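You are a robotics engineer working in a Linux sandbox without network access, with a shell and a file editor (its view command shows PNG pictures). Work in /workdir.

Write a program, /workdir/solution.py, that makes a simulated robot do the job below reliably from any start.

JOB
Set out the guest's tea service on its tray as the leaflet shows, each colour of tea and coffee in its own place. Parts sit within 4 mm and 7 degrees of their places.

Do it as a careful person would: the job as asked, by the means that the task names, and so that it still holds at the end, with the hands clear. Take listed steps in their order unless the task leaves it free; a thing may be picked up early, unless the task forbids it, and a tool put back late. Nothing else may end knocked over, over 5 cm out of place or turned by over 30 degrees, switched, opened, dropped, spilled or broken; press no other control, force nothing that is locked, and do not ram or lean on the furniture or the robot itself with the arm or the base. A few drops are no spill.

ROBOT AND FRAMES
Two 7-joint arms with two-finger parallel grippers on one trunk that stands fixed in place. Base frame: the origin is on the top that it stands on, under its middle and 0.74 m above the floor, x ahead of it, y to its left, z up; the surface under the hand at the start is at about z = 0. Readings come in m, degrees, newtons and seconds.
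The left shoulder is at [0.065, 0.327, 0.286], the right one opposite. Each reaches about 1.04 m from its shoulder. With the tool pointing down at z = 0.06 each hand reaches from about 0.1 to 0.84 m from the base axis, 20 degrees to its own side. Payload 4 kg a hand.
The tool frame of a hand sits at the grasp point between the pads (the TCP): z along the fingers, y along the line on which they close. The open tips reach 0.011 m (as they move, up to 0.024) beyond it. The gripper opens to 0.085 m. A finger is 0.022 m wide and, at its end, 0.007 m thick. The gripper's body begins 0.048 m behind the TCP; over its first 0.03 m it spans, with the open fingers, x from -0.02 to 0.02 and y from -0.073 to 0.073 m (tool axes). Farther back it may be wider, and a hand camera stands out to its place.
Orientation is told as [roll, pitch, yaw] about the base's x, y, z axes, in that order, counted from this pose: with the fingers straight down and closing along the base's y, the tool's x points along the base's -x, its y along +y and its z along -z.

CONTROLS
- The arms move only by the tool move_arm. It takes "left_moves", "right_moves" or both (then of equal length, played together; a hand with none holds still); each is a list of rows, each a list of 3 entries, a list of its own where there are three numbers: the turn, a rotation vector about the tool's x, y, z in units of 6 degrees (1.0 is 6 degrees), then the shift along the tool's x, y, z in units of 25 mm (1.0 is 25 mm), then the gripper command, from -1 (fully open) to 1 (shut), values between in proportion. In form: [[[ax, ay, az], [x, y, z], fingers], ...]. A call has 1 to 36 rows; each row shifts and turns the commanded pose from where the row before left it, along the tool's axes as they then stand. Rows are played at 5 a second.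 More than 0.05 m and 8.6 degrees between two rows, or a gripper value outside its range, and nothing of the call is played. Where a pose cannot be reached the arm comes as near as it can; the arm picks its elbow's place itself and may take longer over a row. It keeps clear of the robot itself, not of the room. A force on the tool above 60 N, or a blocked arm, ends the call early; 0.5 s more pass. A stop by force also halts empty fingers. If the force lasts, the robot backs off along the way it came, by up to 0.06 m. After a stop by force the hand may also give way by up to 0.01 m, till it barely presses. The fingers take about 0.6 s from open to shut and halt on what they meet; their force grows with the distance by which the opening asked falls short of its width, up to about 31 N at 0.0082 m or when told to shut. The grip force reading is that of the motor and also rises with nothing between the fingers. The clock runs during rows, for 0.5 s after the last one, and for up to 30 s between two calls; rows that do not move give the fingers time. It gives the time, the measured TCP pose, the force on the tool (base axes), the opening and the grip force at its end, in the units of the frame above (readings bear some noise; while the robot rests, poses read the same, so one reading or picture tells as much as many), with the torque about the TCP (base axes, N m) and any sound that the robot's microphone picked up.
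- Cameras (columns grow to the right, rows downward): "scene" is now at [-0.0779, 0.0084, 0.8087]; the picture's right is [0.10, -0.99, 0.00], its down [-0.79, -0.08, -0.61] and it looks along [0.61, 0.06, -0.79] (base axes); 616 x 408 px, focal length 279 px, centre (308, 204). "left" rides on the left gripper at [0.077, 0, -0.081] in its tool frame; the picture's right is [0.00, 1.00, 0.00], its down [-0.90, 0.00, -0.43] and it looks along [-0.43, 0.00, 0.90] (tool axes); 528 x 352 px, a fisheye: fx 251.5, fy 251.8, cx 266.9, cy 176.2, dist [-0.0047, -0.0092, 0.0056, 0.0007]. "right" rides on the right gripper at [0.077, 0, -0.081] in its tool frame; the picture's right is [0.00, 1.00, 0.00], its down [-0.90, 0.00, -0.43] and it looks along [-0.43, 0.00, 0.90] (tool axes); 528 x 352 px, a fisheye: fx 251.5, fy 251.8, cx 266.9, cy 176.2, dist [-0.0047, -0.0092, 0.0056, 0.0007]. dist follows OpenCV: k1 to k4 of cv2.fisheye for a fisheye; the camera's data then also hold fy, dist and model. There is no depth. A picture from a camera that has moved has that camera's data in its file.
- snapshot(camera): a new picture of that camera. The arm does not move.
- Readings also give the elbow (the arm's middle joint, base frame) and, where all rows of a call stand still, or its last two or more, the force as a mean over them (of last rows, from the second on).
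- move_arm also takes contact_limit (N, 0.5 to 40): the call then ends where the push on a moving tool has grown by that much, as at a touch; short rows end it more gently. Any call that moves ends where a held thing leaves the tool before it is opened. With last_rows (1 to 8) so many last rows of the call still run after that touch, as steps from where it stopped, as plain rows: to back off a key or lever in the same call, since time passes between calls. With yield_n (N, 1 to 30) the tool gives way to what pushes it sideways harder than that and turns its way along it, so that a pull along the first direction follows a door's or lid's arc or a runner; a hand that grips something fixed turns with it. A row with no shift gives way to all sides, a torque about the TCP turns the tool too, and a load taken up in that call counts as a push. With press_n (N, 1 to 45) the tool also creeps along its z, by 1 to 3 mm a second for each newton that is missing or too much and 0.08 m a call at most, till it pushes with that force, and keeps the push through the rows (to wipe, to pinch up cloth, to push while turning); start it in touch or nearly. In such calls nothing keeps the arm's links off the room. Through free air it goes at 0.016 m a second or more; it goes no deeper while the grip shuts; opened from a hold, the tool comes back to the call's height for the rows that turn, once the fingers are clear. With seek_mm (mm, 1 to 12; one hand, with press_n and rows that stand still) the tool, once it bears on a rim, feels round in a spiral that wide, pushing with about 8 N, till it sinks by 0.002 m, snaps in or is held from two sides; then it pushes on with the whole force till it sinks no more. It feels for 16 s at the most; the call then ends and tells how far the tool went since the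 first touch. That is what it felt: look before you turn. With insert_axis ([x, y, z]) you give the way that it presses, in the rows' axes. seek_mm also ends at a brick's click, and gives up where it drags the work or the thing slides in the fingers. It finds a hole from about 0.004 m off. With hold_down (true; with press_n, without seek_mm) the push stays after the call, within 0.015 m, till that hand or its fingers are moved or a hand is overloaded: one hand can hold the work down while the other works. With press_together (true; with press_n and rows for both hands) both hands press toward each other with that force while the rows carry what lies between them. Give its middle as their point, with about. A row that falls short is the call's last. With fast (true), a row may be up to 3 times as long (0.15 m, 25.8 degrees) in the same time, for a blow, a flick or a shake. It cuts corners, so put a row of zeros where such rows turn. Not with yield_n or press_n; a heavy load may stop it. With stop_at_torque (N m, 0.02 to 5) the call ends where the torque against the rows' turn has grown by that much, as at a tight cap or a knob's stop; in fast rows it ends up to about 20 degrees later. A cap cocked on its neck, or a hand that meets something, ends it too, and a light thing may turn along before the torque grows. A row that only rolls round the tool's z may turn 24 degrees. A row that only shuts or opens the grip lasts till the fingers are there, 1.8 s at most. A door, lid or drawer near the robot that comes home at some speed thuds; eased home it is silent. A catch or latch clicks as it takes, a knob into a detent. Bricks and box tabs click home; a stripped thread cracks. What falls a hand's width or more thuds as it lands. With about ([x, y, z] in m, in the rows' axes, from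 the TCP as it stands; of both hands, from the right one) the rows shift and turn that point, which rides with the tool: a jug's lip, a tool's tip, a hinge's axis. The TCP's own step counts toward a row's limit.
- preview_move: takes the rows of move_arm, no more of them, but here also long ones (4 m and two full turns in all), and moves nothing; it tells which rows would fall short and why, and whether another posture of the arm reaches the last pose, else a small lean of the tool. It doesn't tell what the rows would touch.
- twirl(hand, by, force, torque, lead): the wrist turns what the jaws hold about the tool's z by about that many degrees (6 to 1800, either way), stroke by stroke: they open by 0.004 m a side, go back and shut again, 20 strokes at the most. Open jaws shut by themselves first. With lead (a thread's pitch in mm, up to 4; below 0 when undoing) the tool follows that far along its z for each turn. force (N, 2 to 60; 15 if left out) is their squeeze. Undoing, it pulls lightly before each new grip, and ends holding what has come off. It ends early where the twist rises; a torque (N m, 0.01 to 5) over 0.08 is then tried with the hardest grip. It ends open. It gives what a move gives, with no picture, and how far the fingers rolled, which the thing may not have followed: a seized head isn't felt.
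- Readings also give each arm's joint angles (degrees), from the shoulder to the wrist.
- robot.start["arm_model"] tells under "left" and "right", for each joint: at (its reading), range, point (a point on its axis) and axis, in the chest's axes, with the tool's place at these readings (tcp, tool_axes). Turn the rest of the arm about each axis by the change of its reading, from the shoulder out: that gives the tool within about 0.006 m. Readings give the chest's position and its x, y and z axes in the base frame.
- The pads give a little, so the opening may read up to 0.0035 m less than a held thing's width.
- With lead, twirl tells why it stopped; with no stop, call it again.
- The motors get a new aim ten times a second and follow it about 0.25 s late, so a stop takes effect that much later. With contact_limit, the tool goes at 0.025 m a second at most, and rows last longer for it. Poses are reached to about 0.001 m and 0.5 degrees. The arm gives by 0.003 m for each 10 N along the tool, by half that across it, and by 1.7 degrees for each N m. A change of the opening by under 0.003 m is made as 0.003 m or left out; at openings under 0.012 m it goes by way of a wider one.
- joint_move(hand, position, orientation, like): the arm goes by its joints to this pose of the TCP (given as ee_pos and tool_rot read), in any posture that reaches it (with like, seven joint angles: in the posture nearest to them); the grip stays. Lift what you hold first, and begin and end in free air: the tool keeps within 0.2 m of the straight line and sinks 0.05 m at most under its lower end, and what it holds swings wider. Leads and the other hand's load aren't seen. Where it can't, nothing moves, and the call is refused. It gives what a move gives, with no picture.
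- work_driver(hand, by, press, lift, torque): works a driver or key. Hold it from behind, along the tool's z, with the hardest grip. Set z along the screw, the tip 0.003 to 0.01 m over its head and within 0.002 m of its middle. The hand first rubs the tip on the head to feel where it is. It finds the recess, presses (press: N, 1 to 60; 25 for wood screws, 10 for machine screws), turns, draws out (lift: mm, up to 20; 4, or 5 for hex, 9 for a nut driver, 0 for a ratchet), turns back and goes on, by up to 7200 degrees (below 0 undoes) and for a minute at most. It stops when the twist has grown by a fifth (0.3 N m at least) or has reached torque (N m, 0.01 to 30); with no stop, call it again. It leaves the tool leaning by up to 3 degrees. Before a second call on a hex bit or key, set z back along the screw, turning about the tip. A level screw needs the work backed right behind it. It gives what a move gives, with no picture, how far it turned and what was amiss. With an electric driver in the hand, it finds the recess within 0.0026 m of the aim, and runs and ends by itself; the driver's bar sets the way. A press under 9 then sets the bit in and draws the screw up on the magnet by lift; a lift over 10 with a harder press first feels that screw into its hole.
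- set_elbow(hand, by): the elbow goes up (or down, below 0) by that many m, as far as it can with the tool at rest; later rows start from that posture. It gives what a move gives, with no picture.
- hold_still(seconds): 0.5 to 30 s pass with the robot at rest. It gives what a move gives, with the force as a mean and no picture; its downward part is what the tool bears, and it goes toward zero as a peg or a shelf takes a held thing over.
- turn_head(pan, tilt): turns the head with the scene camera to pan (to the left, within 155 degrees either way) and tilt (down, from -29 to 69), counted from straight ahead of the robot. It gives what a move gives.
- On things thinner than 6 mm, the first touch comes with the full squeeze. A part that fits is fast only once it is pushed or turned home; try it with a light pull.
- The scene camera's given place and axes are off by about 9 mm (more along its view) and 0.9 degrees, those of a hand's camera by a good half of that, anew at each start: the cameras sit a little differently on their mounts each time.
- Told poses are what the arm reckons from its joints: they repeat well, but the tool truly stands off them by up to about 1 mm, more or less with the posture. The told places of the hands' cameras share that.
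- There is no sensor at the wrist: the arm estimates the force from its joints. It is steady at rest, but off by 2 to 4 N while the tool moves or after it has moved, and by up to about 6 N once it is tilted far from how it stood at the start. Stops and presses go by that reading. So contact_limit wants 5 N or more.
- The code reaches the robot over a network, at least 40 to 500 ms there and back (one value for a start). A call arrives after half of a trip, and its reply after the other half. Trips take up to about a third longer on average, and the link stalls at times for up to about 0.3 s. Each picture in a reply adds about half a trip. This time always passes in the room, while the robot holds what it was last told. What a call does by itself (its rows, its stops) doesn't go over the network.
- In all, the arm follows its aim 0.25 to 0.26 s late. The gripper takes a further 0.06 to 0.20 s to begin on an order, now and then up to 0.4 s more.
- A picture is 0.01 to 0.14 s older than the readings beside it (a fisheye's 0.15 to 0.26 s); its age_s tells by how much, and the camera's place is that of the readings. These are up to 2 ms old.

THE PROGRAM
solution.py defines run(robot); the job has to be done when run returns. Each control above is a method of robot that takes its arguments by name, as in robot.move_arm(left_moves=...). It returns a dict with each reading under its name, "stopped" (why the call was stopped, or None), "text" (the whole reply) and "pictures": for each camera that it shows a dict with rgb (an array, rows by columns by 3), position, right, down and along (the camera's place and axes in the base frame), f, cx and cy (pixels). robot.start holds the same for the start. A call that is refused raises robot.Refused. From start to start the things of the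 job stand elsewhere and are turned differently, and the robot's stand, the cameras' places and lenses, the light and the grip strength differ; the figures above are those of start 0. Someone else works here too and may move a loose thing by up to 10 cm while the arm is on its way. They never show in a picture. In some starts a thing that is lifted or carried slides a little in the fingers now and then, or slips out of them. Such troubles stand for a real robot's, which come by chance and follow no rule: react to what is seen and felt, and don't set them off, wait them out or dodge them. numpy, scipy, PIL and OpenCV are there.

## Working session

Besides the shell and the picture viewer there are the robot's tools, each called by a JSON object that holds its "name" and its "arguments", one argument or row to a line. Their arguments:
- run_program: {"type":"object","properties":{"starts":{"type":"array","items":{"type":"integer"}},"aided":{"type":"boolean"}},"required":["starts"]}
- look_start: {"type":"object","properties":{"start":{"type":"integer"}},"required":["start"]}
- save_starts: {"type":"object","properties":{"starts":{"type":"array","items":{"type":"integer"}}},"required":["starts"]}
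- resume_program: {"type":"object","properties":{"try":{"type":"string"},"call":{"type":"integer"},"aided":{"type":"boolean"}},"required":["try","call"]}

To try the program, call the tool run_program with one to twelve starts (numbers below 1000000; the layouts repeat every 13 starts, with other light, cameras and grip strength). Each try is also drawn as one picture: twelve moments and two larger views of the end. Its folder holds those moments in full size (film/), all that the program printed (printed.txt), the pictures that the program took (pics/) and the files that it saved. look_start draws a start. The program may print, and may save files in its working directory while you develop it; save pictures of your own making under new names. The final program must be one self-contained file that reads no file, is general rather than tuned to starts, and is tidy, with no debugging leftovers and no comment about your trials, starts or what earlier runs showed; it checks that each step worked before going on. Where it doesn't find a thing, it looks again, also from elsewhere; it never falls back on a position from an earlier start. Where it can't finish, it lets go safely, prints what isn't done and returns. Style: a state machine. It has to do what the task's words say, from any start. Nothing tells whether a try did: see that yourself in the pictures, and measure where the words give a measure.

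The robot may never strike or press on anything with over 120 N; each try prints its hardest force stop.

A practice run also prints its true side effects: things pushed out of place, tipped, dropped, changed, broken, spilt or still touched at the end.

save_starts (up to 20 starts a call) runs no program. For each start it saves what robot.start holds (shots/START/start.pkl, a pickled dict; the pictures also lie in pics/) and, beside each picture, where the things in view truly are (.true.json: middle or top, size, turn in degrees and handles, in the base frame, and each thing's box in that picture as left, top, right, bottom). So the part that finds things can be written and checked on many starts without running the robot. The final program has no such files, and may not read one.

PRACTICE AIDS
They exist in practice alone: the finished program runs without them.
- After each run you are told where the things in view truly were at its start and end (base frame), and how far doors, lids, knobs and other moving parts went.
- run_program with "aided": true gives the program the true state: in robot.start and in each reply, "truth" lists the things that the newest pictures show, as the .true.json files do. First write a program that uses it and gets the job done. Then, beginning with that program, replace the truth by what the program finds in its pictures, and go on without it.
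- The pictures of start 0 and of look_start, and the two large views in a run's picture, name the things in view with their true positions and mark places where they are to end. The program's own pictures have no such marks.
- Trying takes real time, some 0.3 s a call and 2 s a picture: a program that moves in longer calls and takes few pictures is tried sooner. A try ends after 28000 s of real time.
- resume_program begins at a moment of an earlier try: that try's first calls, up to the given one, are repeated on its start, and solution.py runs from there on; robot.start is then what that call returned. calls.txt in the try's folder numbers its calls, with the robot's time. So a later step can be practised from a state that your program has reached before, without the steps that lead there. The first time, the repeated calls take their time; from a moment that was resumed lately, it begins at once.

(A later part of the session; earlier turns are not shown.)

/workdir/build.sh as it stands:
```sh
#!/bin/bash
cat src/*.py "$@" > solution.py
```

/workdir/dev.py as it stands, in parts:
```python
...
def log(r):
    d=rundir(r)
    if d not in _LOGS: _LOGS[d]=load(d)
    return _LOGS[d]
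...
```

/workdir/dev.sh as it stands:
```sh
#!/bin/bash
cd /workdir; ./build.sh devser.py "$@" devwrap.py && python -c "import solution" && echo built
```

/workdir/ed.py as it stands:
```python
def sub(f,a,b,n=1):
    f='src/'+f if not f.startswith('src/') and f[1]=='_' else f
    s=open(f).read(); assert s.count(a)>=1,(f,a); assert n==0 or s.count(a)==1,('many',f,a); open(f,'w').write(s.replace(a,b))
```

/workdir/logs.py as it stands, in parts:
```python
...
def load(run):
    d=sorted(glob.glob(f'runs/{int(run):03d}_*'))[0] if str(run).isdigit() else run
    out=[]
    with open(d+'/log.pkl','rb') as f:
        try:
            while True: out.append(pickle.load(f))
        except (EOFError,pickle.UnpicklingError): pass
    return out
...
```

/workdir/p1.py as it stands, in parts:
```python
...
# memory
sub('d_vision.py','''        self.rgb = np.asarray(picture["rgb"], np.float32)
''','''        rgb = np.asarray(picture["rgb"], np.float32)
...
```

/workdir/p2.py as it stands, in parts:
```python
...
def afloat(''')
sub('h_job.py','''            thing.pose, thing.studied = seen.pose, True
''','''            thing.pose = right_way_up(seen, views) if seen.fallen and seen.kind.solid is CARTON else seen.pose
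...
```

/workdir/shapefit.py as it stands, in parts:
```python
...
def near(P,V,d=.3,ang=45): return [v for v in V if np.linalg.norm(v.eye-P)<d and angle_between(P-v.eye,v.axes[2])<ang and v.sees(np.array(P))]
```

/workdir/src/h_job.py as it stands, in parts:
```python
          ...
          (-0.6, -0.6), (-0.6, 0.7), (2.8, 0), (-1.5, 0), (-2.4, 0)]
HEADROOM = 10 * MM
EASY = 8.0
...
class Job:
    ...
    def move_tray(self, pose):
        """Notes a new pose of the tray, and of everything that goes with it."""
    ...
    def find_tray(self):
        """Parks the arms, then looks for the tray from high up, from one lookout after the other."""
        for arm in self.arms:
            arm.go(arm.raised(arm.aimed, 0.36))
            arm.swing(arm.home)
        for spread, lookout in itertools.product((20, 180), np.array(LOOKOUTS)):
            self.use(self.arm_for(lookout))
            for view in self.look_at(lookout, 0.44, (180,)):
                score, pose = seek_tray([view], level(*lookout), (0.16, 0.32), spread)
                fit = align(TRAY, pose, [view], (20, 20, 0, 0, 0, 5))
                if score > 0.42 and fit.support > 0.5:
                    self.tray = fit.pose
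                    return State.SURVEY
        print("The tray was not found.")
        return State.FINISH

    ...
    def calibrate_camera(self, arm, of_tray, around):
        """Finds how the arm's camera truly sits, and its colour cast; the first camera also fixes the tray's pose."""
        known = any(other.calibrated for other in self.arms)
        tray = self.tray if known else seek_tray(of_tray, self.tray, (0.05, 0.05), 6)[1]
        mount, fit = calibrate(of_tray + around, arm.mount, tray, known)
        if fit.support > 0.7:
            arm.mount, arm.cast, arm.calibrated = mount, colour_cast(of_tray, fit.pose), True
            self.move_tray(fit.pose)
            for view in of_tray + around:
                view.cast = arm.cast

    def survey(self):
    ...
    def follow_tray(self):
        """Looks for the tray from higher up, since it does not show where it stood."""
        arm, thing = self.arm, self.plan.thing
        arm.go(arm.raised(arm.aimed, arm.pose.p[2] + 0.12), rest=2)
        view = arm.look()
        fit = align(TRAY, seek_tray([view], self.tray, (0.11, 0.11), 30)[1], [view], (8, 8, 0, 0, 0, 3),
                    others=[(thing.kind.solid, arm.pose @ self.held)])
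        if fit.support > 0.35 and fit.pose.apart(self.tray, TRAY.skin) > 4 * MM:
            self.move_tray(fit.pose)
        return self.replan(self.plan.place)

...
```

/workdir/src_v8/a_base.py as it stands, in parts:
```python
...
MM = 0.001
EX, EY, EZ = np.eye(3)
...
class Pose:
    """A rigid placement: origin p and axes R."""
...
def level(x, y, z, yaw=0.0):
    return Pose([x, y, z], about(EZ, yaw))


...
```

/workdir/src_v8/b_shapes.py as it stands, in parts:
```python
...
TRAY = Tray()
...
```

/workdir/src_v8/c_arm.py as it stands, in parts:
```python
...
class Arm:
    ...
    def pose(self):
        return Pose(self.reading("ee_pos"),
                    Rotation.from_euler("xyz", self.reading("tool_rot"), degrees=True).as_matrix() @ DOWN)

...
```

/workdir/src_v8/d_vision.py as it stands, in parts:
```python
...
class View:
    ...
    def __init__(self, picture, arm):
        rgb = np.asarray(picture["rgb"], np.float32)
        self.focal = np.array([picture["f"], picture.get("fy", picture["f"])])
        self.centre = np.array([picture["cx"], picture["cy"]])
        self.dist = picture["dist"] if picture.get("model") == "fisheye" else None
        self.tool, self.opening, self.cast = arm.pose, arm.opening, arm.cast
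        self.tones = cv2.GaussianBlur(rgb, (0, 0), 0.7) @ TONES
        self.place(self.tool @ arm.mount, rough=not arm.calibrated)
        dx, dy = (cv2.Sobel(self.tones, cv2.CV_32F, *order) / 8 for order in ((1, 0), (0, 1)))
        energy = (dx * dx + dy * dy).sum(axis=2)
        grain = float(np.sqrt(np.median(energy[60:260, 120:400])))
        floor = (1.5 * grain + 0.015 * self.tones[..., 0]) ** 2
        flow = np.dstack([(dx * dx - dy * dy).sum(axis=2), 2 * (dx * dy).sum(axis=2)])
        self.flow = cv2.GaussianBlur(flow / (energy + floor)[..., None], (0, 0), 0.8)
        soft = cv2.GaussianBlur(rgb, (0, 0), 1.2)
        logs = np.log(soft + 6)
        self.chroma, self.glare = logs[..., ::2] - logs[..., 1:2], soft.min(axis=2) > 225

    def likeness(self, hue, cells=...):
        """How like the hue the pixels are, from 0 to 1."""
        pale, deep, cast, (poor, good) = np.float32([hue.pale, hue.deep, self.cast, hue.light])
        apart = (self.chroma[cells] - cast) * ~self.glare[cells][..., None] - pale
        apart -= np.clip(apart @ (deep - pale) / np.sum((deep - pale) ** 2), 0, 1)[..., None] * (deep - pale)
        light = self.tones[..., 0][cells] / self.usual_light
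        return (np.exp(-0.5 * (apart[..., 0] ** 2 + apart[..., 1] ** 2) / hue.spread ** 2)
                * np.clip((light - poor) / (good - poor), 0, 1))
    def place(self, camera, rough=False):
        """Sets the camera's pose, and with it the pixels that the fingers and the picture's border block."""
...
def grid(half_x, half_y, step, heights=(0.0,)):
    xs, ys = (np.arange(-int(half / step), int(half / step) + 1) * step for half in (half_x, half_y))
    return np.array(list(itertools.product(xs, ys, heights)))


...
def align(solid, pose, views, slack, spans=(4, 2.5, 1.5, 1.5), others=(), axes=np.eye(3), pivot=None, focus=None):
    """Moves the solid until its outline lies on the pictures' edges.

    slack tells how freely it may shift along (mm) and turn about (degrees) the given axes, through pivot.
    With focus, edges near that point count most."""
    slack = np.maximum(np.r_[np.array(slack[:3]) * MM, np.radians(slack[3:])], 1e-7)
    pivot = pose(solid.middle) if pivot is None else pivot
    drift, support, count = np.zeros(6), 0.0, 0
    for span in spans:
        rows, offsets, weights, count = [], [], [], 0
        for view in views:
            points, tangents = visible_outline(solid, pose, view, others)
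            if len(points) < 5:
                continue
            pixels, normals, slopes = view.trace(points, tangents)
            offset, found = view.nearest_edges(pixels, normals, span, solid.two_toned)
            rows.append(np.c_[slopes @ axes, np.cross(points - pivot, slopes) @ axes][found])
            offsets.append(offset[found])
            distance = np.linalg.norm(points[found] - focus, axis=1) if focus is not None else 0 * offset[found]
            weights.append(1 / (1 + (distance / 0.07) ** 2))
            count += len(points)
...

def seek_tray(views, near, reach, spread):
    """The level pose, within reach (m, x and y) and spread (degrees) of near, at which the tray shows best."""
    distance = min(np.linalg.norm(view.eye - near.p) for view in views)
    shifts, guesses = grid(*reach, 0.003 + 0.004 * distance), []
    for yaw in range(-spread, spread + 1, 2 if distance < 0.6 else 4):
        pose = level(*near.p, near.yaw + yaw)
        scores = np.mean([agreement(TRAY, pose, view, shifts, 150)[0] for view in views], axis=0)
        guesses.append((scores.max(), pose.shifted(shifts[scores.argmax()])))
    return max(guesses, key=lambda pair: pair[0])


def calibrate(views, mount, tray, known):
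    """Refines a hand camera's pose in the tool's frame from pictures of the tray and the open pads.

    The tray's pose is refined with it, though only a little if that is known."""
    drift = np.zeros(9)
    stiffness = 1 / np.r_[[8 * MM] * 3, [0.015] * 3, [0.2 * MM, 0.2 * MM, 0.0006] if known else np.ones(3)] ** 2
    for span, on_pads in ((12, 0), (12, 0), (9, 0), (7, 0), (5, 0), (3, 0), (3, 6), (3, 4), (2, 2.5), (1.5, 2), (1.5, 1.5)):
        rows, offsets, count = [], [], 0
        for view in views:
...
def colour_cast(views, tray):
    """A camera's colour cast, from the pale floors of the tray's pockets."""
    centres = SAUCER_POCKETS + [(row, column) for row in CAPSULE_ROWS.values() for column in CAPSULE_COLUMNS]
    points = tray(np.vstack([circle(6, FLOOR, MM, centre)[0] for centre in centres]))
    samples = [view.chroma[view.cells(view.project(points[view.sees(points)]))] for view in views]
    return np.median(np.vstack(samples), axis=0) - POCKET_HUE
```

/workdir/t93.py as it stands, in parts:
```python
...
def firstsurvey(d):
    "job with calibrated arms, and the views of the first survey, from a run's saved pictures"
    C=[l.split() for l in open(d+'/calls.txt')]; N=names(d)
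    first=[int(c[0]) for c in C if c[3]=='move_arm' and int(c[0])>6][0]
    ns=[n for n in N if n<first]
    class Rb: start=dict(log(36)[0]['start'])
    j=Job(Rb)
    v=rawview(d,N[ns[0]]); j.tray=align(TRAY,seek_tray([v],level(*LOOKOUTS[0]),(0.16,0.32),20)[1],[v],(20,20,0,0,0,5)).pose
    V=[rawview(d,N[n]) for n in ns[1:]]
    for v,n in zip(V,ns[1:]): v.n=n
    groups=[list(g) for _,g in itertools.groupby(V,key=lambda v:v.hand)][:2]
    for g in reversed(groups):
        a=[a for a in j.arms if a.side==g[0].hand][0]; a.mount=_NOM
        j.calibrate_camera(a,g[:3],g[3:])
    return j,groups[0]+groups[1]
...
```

```bash
cd /workdir && python - <<'E'
from ed import sub
sub('d_vision.py','''        soft = cv2.GaussianBlur(rgb, (0, 0), 1.2)
        logs = np.log(soft + 6)
        self.chroma, self.glare = logs[..., ::2] - logs[..., 1:2], soft.min(axis=2) > 225

    def likeness(self, hue, cells=...):
        """How like the hue the pixels are, from 0 to 1."""
        pale, deep, cast, (poor, good) = np.float32([hue.pale, hue.deep, self.cast, hue.light])
        apart = (self.chroma[cells] - cast) * ~self.glare[cells][..., None] - pale
''','''        soft = cv2.GaussianBlur(rgb, (0, 0), 1.2)
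        logs = np.log(soft + 6)
        self.chroma = logs[..., ::2] - logs[..., 1:2]
        self.clipped = (soft > 235) | (soft.min(axis=2, keepdims=True) > 225)

    def likeness(self, hue, cells=...):
        """How like the hue the pixels are, from 0 to 1. A tint that a clipped channel may feign counts as none."""
        pale, deep, cast, (poor, good) = np.float32([hue.pale, hue.deep, self.cast, hue.light])
        tint, clipped = self.chroma[cells] - cast, self.clipped[cells]
        apart = tint * ~np.where(tint < 0, clipped[..., ::2], clipped[..., 1:2]) - pale
''')
sub('d_vision.py','''def seek_tray(views, near, reach, spread):
    """The level pose, within reach (m, x and y) and spread (degrees) of near, at which the tray shows best."""
    distance = min(np.linalg.norm(view.eye - near.p) for view in views)
    shifts, guesses = grid(*reach, 0.003 + 0.004 * distance), []
''','''def seek_tray(views, near, reach, spread, heights=(0.0,)):
    """The level pose, within reach (m, x and y) and spread (degrees) of near, at which the tray shows best."""
    distance = min(np.linalg.norm(view.eye - near.p) for view in views)
    shifts, guesses = grid(*reach, 0.003 + 0.004 * distance, heights), []
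''')
sub('d_vision.py','''    return max(guesses, key=lambda pair: pair[0])


def calibrate''','''    return max(guesses, key=lambda pair: pair[0])[1]


def calibrate''')
sub('h_job.py','''                score, pose = seek_tray([view], level(*lookout), (0.16, 0.32), spread)
                fit = align(TRAY, pose, [view], (20, 20, 0, 0, 0, 5))
                if score > 0.42 and fit.support > 0.5:
                    self.tray = fit.pose
''','''                pose = seek_tray([view], level(*lookout), (0.16, 0.32), spread, CAMERA_ERRORS[:3])
                fit = align(TRAY, pose, [view], (20, 20, 20, 2, 2, 5), (6, 4, 2.5, 1.5, 1.5))
                if fit.support > 0.6 and fit.count > 150:
                    self.tray = level(*fit.pose.p[:2], 0, fit.pose.yaw)
''')
sub('h_job.py','''        known = any(other.calibrated for other in self.arms)
        tray = self.tray if known else seek_tray(of_tray, self.tray, (0.05, 0.05), 6)[1]
        mount, fit = calibrate(of_tray + around, arm.mount, tray, known)
        if fit.support > 0.7:
            arm.mount, arm.cast, arm.calibrated = mount, colour_cast(of_tray, fit.pose), True
            self.move_tray(fit.pose)
            for view in of_tray + around:
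                view.cast = arm.cast
''','''        known, views, results = any(other.calibrated for other in self.arms), of_tray + around, []
        for error in CAMERA_ERRORS:
            mount = arm.mount @ Pose(EZ * error)
            remount(views, mount, rough=True)
            tray = self.tray if known else seek_tray(of_tray, self.tray, (0.05, 0.05), 6)
            results.append(calibrate(views, mount, tray, known))
        mount, fit = max(results, key=lambda result: result[1].support)
        if fit.support > 0.7:
            remount(views, mount)
            arm.mount, arm.cast, arm.calibrated = mount, colour_cast(of_tray, fit.pose), True
            self.move_tray(fit.pose)
            for view in views:
                view.cast = arm.cast
''')
sub('h_job.py','seek_tray([view], self.tray, (0.11, 0.11), 30)[1]','seek_tray([view], self.tray, (0.11, 0.11), 30)')
sub('h_job.py','''HEADROOM = 10 * MM''','''CAMERA_ERRORS = np.array([0, 14, -14, 28, -28]) * MM
HEADROOM = 10 * MM''')
sub('d_vision.py','''        for view in views:
            view.place(view.tool @ mount)
    return mount''','''        remount(views, mount)
    return mount''')
sub('d_vision.py','''def calibrate(views''','''def remount(views, mount, rough=False):
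    for view in views:
        view.place(view.tool @ mount, rough)


def calibrate(views''')
E
sed -i 's/j.tray=align(TRAY,seek_tray(\[v\],level(\*LOOKOUTS\[0\]),(0.16,0.32),20)\[1\],\[v\],(20,20,0,0,0,5)).pose/f=align(TRAY,seek_tray([v],level(*LOOKOUTS[0]),(0.16,0.32),20,CAMERA_ERRORS[:3]),[v],(20,20,20,2,2,5),(6,4,2.5,1.5,1.5)); j.tray=level(*f.pose.p[:2],0,f.pose.yaw)/' t93.py; grep -n "glare" src/*.py dev*.py; time python t93.py runs/037_start112
```

```text
right True [ 0.0184 -0.0713] [ 3.1149 -0.248   6.8954]
left True [ 0.3374 -0.2791] [-5.4044  2.4422 -7.2353]
camomile tea [0.527 0.686 0.034] 0 0.77 [0.73 0.74 2.22]
breakfast tea [0.55  0.749 0.034] 0 0.75 [0.71 0.8  2.18]
gold capsule [0.616 0.749 0.023] 0 0.74 [0.7  0.73 2.46]
welcome card [0.596 0.202 0.052] 0 0.78 [0.73 0.44 2.56]
teal capsule [0.692 0.895 0.014] 0 0.81 [0.77 0.87 1.52]
lower divider [0.422 0.708 0.025] 0 0.71 [0.67 0.49 2.08]
upper divider [0.482 0.708 0.029] 0 0.72 [0.68 0.76 1.94]
teal capsule [0.655 0.671 0.023] 0 0.76 [0.72 0.95 2.72]
milk pot [0.616 0.821 0.022] 0 0.63 [0.66 0.28 2.37]
saucer [0.577 0.086 0.019] 0 0.76 [0.72 0.93 2.56]
berry tea [0.557 0.855 0.034] 0 0.67 [0.63 0.91 2.37]
mint tea [0.467 0.821 0.034] 0 0.64 [0.61 0.83 1.84]
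saucer [0.452 0.087 0.019] 0 0.72 [0.68 0.97 1.8 ]
cup [0.704 0.177 0.037] 0 0.67 [0.63 0.83 2.72]
water bottle [0.409 0.187 0.075] 0 0.63 [0.59 0.64 1.68]
gold capsule [0.725 0.709 0.02 ] 19 0.59 [0.59 0.63 2.38]
cup [0.693 0.069 0.037] 0 0.68 [0.64 0.8  2.54]
milk pot [0.419 0.89  0.013] 0 0.56 [0.65 0.21 2.17]
water bottle [0.516 0.208 0.075] 0 0.59 [0.56 0.5  2.52]
case [ 0.511 -0.083  0.03 ] 0 0.66 [0.62 0.69 1.99]
booklet [ 0.69  -0.035  0.041] 0 0.66 [0.63 0.76 2.09]
beaker [ 0.691 -0.13   0.039] 0 0.64 [0.61 0.61 1.85]
[]
real	0m53.067s
user	0m53.082s
sys	0m0.268s
```

{"name": "save_starts", "arguments": {
  "starts": [1001,1002,1003,1005,1006,1007,1008,1009,1010,1011,1012,1013,1014,1015,1016,1018,1019,1020,1021,1022]
}}

```text
shots/1001: start.pkl, pics/000_scene.true.json, pics/000_right.true.json, pics/000_left.true.json
shots/1002: start.pkl, pics/000_scene.true.json, pics/000_right.true.json, pics/000_left.true.json
shots/1003: start.pkl, pics/000_scene.true.json, pics/000_right.true.json, pics/000_left.true.json
shots/1005: start.pkl, pics/000_scene.true.json, pics/000_right.true.json, pics/000_left.true.json
shots/1006: start.pkl, pics/000_scene.true.json, pics/000_right.true.json, pics/000_left.true.json
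shots/1007: start.pkl, pics/000_scene.true.json, pics/000_right.true.json, pics/000_left.true.json
start 1008: the simulator could not run this start; take another
shots/1009: start.pkl, pics/000_scene.true.json, pics/000_right.true.json, pics/000_left.true.json
shots/1010: start.pkl, pics/000_scene.true.json, pics/000_right.true.json, pics/000_left.true.json
shots/1011: start.pkl, pics/000_scene.true.json, pics/000_right.true.json, pics/000_left.true.json
shots/1012: start.pkl, pics/000_scene.true.json, pics/000_right.true.json, pics/000_left.true.json
shots/1013: start.pkl, pics/000_scene.true.json, pics/000_right.true.json, pics/000_left.true.json
shots/1014: start.pkl, pics/000_scene.true.json, pics/000_right.true.json, pics/000_left.true.json
shots/1015: start.pkl, pics/000_scene.true.json, pics/000_right.true.json, pics/000_left.true.json
shots/1016: start.pkl, pics/000_scene.true.json, pics/000_right.true.json, pics/000_left.true.json
shots/1018: start.pkl, pics/000_scene.true.json, pics/000_right.true.json, pics/000_left.true.json
shots/1019: start.pkl, pics/000_scene.true.json, pics/000_right.true.json, pics/000_left.true.json
start 1020: the simulator could not run this start; take another
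shots/1021: start.pkl, pics/000_scene.true.json, pics/000_right.true.json, pics/000_left.true.json
shots/1022: start.pkl, pics/000_scene.true.json, pics/000_right.true.json, pics/000_left.true.json
```

{"name": "save_starts", "arguments": {
  "starts": [1023,1024,1025,1026,1027,1028,1029,1031,1032,1033,1035,1036,1037,1038,1039,1040,1041,1042,1044,1045]
}}

```text
shots/1023: start.pkl, pics/000_scene.true.json, pics/000_right.true.json, pics/000_left.true.json
shots/1024: start.pkl, pics/000_scene.true.json, pics/000_right.true.json, pics/000_left.true.json
shots/1025: start.pkl, pics/000_scene.true.json, pics/000_right.true.json, pics/000_left.true.json
shots/1026: start.pkl, pics/000_scene.true.json, pics/000_right.true.json, pics/000_left.true.json
shots/1027: start.pkl, pics/000_scene.true.json, pics/000_right.true.json, pics/000_left.true.json
shots/1028: start.pkl, pics/000_scene.true.json, pics/000_right.true.json, pics/000_left.true.json
shots/1029: start.pkl, pics/000_scene.true.json, pics/000_right.true.json, pics/000_left.true.json
shots/1031: start.pkl, pics/000_scene.true.json, pics/000_right.true.json, pics/000_left.true.json
shots/1032: start.pkl, pics/000_scene.true.json, pics/000_right.true.json, pics/000_left.true.json
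shots/1033: start.pkl, pics/000_scene.true.json, pics/000_right.true.json, pics/000_left.true.json
shots/1035: start.pkl, pics/000_scene.true.json, pics/000_right.true.json, pics/000_left.true.json
shots/1036: start.pkl, pics/000_scene.true.json, pics/000_right.true.json, pics/000_left.true.json
shots/1037: start.pkl, pics/000_scene.true.json, pics/000_right.true.json, pics/000_left.true.json
shots/1038: start.pkl, pics/000_scene.true.json, pics/000_right.true.json, pics/000_left.true.json
shots/1039: start.pkl, pics/000_scene.true.json, pics/000_right.true.json, pics/000_left.true.json
shots/1040: start.pkl, pics/000_scene.true.json, pics/000_right.true.json, pics/000_left.true.json
shots/1041: start.pkl, pics/000_scene.true.json, pics/000_right.true.json, pics/000_left.true.json
shots/1042: start.pkl, pics/000_scene.true.json, pics/000_right.true.json, pics/000_left.true.json
shots/1044: start.pkl, pics/000_scene.true.json, pics/000_right.true.json, pics/000_left.true.json
shots/1045: start.pkl, pics/000_scene.true.json, pics/000_right.true.json, pics/000_left.true.json
```

{"name": "save_starts", "arguments": {
  "starts": [1046,1048,1049,1050,1051,1052,1053,1054,1055,1057,1058,1059,1061,1062,1063,1064,1065,1066,1067,1068]
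}}

```text
shots/1046: start.pkl, pics/000_scene.true.json, pics/000_right.true.json, pics/000_left.true.json
shots/1048: start.pkl, pics/000_scene.true.json, pics/000_right.true.json, pics/000_left.true.json
shots/1049: start.pkl, pics/000_scene.true.json, pics/000_right.true.json, pics/000_left.true.json
shots/1050: start.pkl, pics/000_scene.true.json, pics/000_right.true.json, pics/000_left.true.json
shots/1051: start.pkl, pics/000_scene.true.json, pics/000_right.true.json, pics/000_left.true.json
shots/1052: start.pkl, pics/000_scene.true.json, pics/000_right.true.json, pics/000_left.true.json
shots/1053: start.pkl, pics/000_scene.true.json, pics/000_right.true.json, pics/000_left.true.json
shots/1054: start.pkl, pics/000_scene.true.json, pics/000_right.true.json, pics/000_left.true.json
shots/1055: start.pkl, pics/000_scene.true.json, pics/000_right.true.json, pics/000_left.true.json
shots/1057: start.pkl, pics/000_scene.true.json, pics/000_right.true.json, pics/000_left.true.json
shots/1058: start.pkl, pics/000_scene.true.json, pics/000_right.true.json, pics/000_left.true.json
start 1059: the simulator could not run this start; take another
shots/1061: start.pkl, pics/000_scene.true.json, pics/000_right.true.json, pics/000_left.true.json
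shots/1062: start.pkl, pics/000_scene.true.json, pics/000_right.true.json, pics/000_left.true.json
shots/1063: start.pkl, pics/000_scene.true.json, pics/000_right.true.json, pics/000_left.true.json
shots/1064: start.pkl, pics/000_scene.true.json, pics/000_right.true.json, pics/000_left.true.json
shots/1065: start.pkl, pics/000_scene.true.json, pics/000_right.true.json, pics/000_left.true.json
shots/1066: start.pkl, pics/000_scene.true.json, pics/000_right.true.json, pics/000_left.true.json
shots/1067: start.pkl, pics/000_scene.true.json, pics/000_right.true.json, pics/000_left.true.json
shots/1068: start.pkl, pics/000_scene.true.json, pics/000_right.true.json, pics/000_left.true.json
```

{"name": "save_starts", "arguments": {
  "starts": [1070,1071,1072,1074,1075,1076,1077,1078,1079,1080,1081,1083,1084,1085,1087,1088,1089,1090,1091,1092]
}}

```text
shots/1070: start.pkl, pics/000_scene.true.json, pics/000_right.true.json, pics/000_left.true.json
shots/1071: start.pkl, pics/000_scene.true.json, pics/000_right.true.json, pics/000_left.true.json
shots/1072: start.pkl, pics/000_scene.true.json, pics/000_right.true.json, pics/000_left.true.json
shots/1074: start.pkl, pics/000_scene.true.json, pics/000_right.true.json, pics/000_left.true.json
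shots/1075: start.pkl, pics/000_scene.true.json, pics/000_right.true.json, pics/000_left.true.json
shots/1076: start.pkl, pics/000_scene.true.json, pics/000_right.true.json, pics/000_left.true.json
shots/1077: start.pkl, pics/000_scene.true.json, pics/000_right.true.json, pics/000_left.true.json
shots/1078: start.pkl, pics/000_scene.true.json, pics/000_right.true.json, pics/000_left.true.json
shots/1079: start.pkl, pics/000_scene.true.json, pics/000_right.true.json, pics/000_left.true.json
shots/1080: start.pkl, pics/000_scene.true.json, pics/000_right.true.json, pics/000_left.true.json
shots/1081: start.pkl, pics/000_scene.true.json, pics/000_right.true.json, pics/000_left.true.json
shots/1083: start.pkl, pics/000_scene.true.json, pics/000_right.true.json, pics/000_left.true.json
shots/1084: start.pkl, pics/000_scene.true.json, pics/000_right.true.json, pics/000_left.true.json
shots/1085: start.pkl, pics/000_scene.true.json, pics/000_right.true.json, pics/000_left.true.json
shots/1087: start.pkl, pics/000_scene.true.json, pics/000_right.true.json, pics/000_left.true.json
shots/1088: start.pkl, pics/000_scene.true.json, pics/000_right.true.json, pics/000_left.true.json
shots/1089: start.pkl, pics/000_scene.true.json, pics/000_right.true.json, pics/000_left.true.json
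shots/1090: start.pkl, pics/000_scene.true.json, pics/000_right.true.json, pics/000_left.true.json
shots/1091: start.pkl, pics/000_scene.true.json, pics/000_right.true.json, pics/000_left.true.json
shots/1092: start.pkl, pics/000_scene.true.json, pics/000_right.true.json, pics/000_left.true.json
```

{"name": "save_starts", "arguments": {
  "starts": [1093,1094,1096,1097,1098,1100,1101,1102,1103,1104,1105,1106,1107,1109,1110,1111,1113,1114,1115,1116]
}}

```text
shots/1093: start.pkl, pics/000_scene.true.json, pics/000_right.true.json, pics/000_left.true.json
shots/1094: start.pkl, pics/000_scene.true.json, pics/000_right.true.json, pics/000_left.true.json
shots/1096: start.pkl, pics/000_scene.true.json, pics/000_right.true.json, pics/000_left.true.json
shots/1097: start.pkl, pics/000_scene.true.json, pics/000_right.true.json, pics/000_left.true.json
shots/1098: start.pkl, pics/000_scene.true.json, pics/000_right.true.json, pics/000_left.true.json
shots/1100: start.pkl, pics/000_scene.true.json, pics/000_right.true.json, pics/000_left.true.json
shots/1101: start.pkl, pics/000_scene.true.json, pics/000_right.true.json, pics/000_left.true.json
shots/1102: start.pkl, pics/000_scene.true.json, pics/000_right.true.json, pics/000_left.true.json
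shots/1103: start.pkl, pics/000_scene.true.json, pics/000_right.true.json, pics/000_left.true.json
shots/1104: start.pkl, pics/000_scene.true.json, pics/000_right.true.json, pics/000_left.true.json
shots/1105: start.pkl, pics/000_scene.true.json, pics/000_right.true.json, pics/000_left.true.json
shots/1106: start.pkl, pics/000_scene.true.json, pics/000_right.true.json, pics/000_left.true.json
shots/1107: start.pkl, pics/000_scene.true.json, pics/000_right.true.json, pics/000_left.true.json
shots/1109: start.pkl, pics/000_scene.true.json, pics/000_right.true.json, pics/000_left.true.json
shots/1110: start.pkl, pics/000_scene.true.json, pics/000_right.true.json, pics/000_left.true.json
shots/1111: start.pkl, pics/000_scene.true.json, pics/000_right.true.json, pics/000_left.true.json
shots/1113: start.pkl, pics/000_scene.true.json, pics/000_right.true.json, pics/000_left.true.json
shots/1114: start.pkl, pics/000_scene.true.json, pics/000_right.true.json, pics/000_left.true.json
shots/1115: start.pkl, pics/000_scene.true.json, pics/000_right.true.json, pics/000_left.true.json
shots/1116: start.pkl, pics/000_scene.true.json, pics/000_right.true.json, pics/000_left.true.json
```

```bash
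cd /workdir; ls shots | wc -l; du -sh shots runs; df -h . | tail -1
```

```text
108
292M	shots
16G	runs
/dev/vda        252G   18G   64G  22% /
```

```bash
cd /workdir; cat > t95.py <<'E'
import glob,cv2,numpy as np,os,pickle
R=[]
files=sorted(glob.glob('shots/*/pics/000_[lr]*.png'))
seen=set()
for f in sorted(glob.glob('runs/0[23]*/pics/000_[lr]*.png')):
    k=(f.split('_start')[1].split('/')[0],f[-8:])
    if k not in seen: seen.add(k); files.append(f)
for f in files:
    I=cv2.imread(f)[:,:,::-1].astype(np.float32); c=I[40:230,100:430]
    s=cv2.GaussianBlur(c,(0,0),1.5); L=np.log(s+6)
    g=c.mean(2); noise=1.48*np.median(np.abs(g-cv2.GaussianBlur(g,(0,0),1.5)))
    G=I.mean(2); a=cv2.GaussianBlur(G,(0,0),.7); b=cv2.GaussianBlur(G,(0,0),2.5)
    ga,gb=[np.hypot(cv2.Sobel(x,-1,1,0),cv2.Sobel(x,-1,0,1))[60:330,110:420] for x in(a,b)]
    sharp=np.percentile(ga,99.5)/np.percentile(gb,99.5)
    n=f.split('/')[1]; R.append((n.split('start')[-1]+f.split('_')[-1][0]+('*' if 'start' in n else ''),f,np.median(g),np.median(L[...,0]-L[...,1]),np.median(L[...,2]-L[...,1]),noise,noise/np.median(g),sharp,(c.max(2)>250).mean()))
for i,n in enumerate(['light','r-g','b-g','noise','relnoise','sharp','clipped']):
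    S=sorted(R,key=lambda r:r[2+i]); print(n,'median',round(S[len(S)//2][2+i],3),'\n  low',[(r[0],round(float(r[2+i]),3)) for r in S[:7]],'\n  high',[(r[0],round(float(r[2+i]),3)) for r in S[-7:]])
pickle.dump(R,open('/tmp/cams.pkl','wb'))
E
python t95.py
```

```text
light median 129.667 
  low [('57r*', 77.333), ('1045r', 79.667), ('32r*', 83.667), ('102r*', 85.0), ('1033r', 88.333), ('103l*', 90.333), ('49r*', 92.0)] 
  high [('75l*', 179.333), ('1115l', 184.667), ('57l*', 186.0), ('1015r', 191.0), ('54r*', 193.0), ('1048l', 200.667), ('1074l', 226.0)]
r-g median 0.058 
  low [('1033r', -0.103), ('45r*', -0.099), ('49r*', -0.099), ('108r*', -0.096), ('97r*', -0.096), ('1091r', -0.095), ('1070r', -0.093)] 
  high [('71l*', 0.152), ('1039l', 0.161), ('1055r', 0.183), ('1025l', 0.19), ('41r*', 0.273), ('1026l', 0.305), ('112l*', 0.394)]
b-g median -0.134 
  low [('112l*', -0.342), ('1026l', -0.272), ('41r*', -0.272), ('1025l', -0.25), ('86r*', -0.25), ('1093r', -0.247), ('111l*', -0.243)] 
  high [('1110r', 0.023), ('44r*', 0.024), ('1033r', 0.025), ('1096r', 0.027), ('49r*', 0.028), ('33r*', 0.031), ('114r*', 0.037)]
noise median 2.072 
  low [('74l*', 0.849), ('1089l', 0.937), ('86l*', 0.942), ('1074l', 0.976), ('1028l', 1.027), ('76l*', 1.091), ('95r*', 1.118)] 
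  high [('1062l', 3.597), ('1080l', 3.658), ('1014r', 3.678), ('114l*', 3.691), ('1104l', 3.91), ('1009l', 4.325), ('1035l', 4.635)]
relnoise median 0.017 
  low [('1074l', 0.004), ('74l*', 0.005), ('86l*', 0.005), ('1089l', 0.005), ('1028l', 0.006), ('1048l', 0.006), ('75l*', 0.006)] 
  high [('1062l', 0.032), ('32r*', 0.033), ('71l*', 0.033), ('1009l', 0.034), ('100l*', 0.035), ('114l*', 0.035), ('1035l', 0.042)]
sharp median 2.093 
  low [('1096l', 1.782), ('1102l', 1.784), ('11l', 1.787), ('58r*', 1.794), ('1089l', 1.797), ('1026l', 1.803), ('1052l', 1.807)] 
  high [('71l*', 2.411), ('1044l', 2.412), ('4r', 2.418), ('1101r', 2.431), ('1097r', 2.448), ('1035l', 2.48), ('1109r', 2.489)]
clipped median 0.001 
  low [('1l', 0.0), ('10l', 0.0), ('1002l', 0.0), ('1002r', 0.0), ('1005r', 0.0), ('1006r', 0.0), ('1007r', 0.0)] 
  high [('1040r', 0.162), ('77r*', 0.172), ('1015r', 0.176), ('115l*', 0.232), ('57l*', 0.302), ('1074l', 0.307), ('54r*', 0.371)]
```

```bash
cd /workdir && python - <<'E'
import pickle,cv2,numpy as np
R={r[0]:r[1] for r in pickle.load(open('/tmp/cams.pkl','rb'))}
ims=[]
for k in ['1074l','1048l','1115l','1026l','1025l','1035l','1009l','1096l','1102l']:
    I=cv2.imread(R[k]); cv2.putText(I,k,(5,20),0,.7,(0,0,255),2); ims.append(I)
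cv2.imwrite('v/a.png',np.vstack([np.hstack(ims[i:i+3]) for i in range(0,9,3)]))
E
```

```text
(no output)
```

View /workdir/v/a.png

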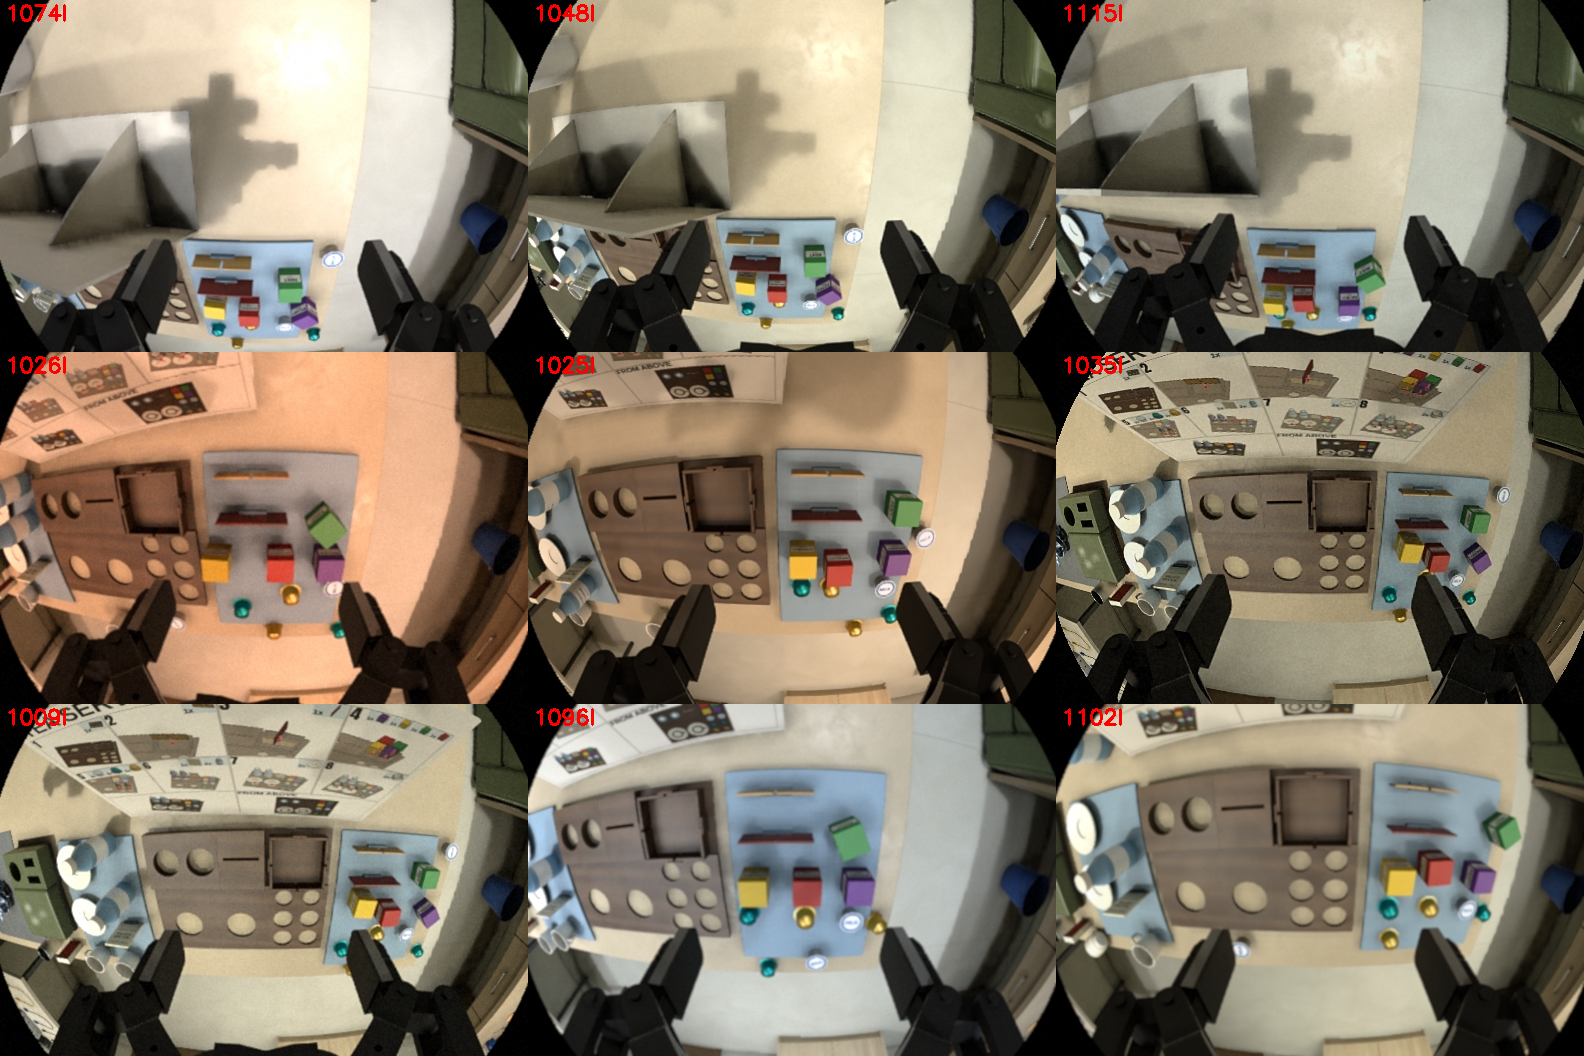

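```bash
cd /workdir; ./dev.sh
```

```text
built
```

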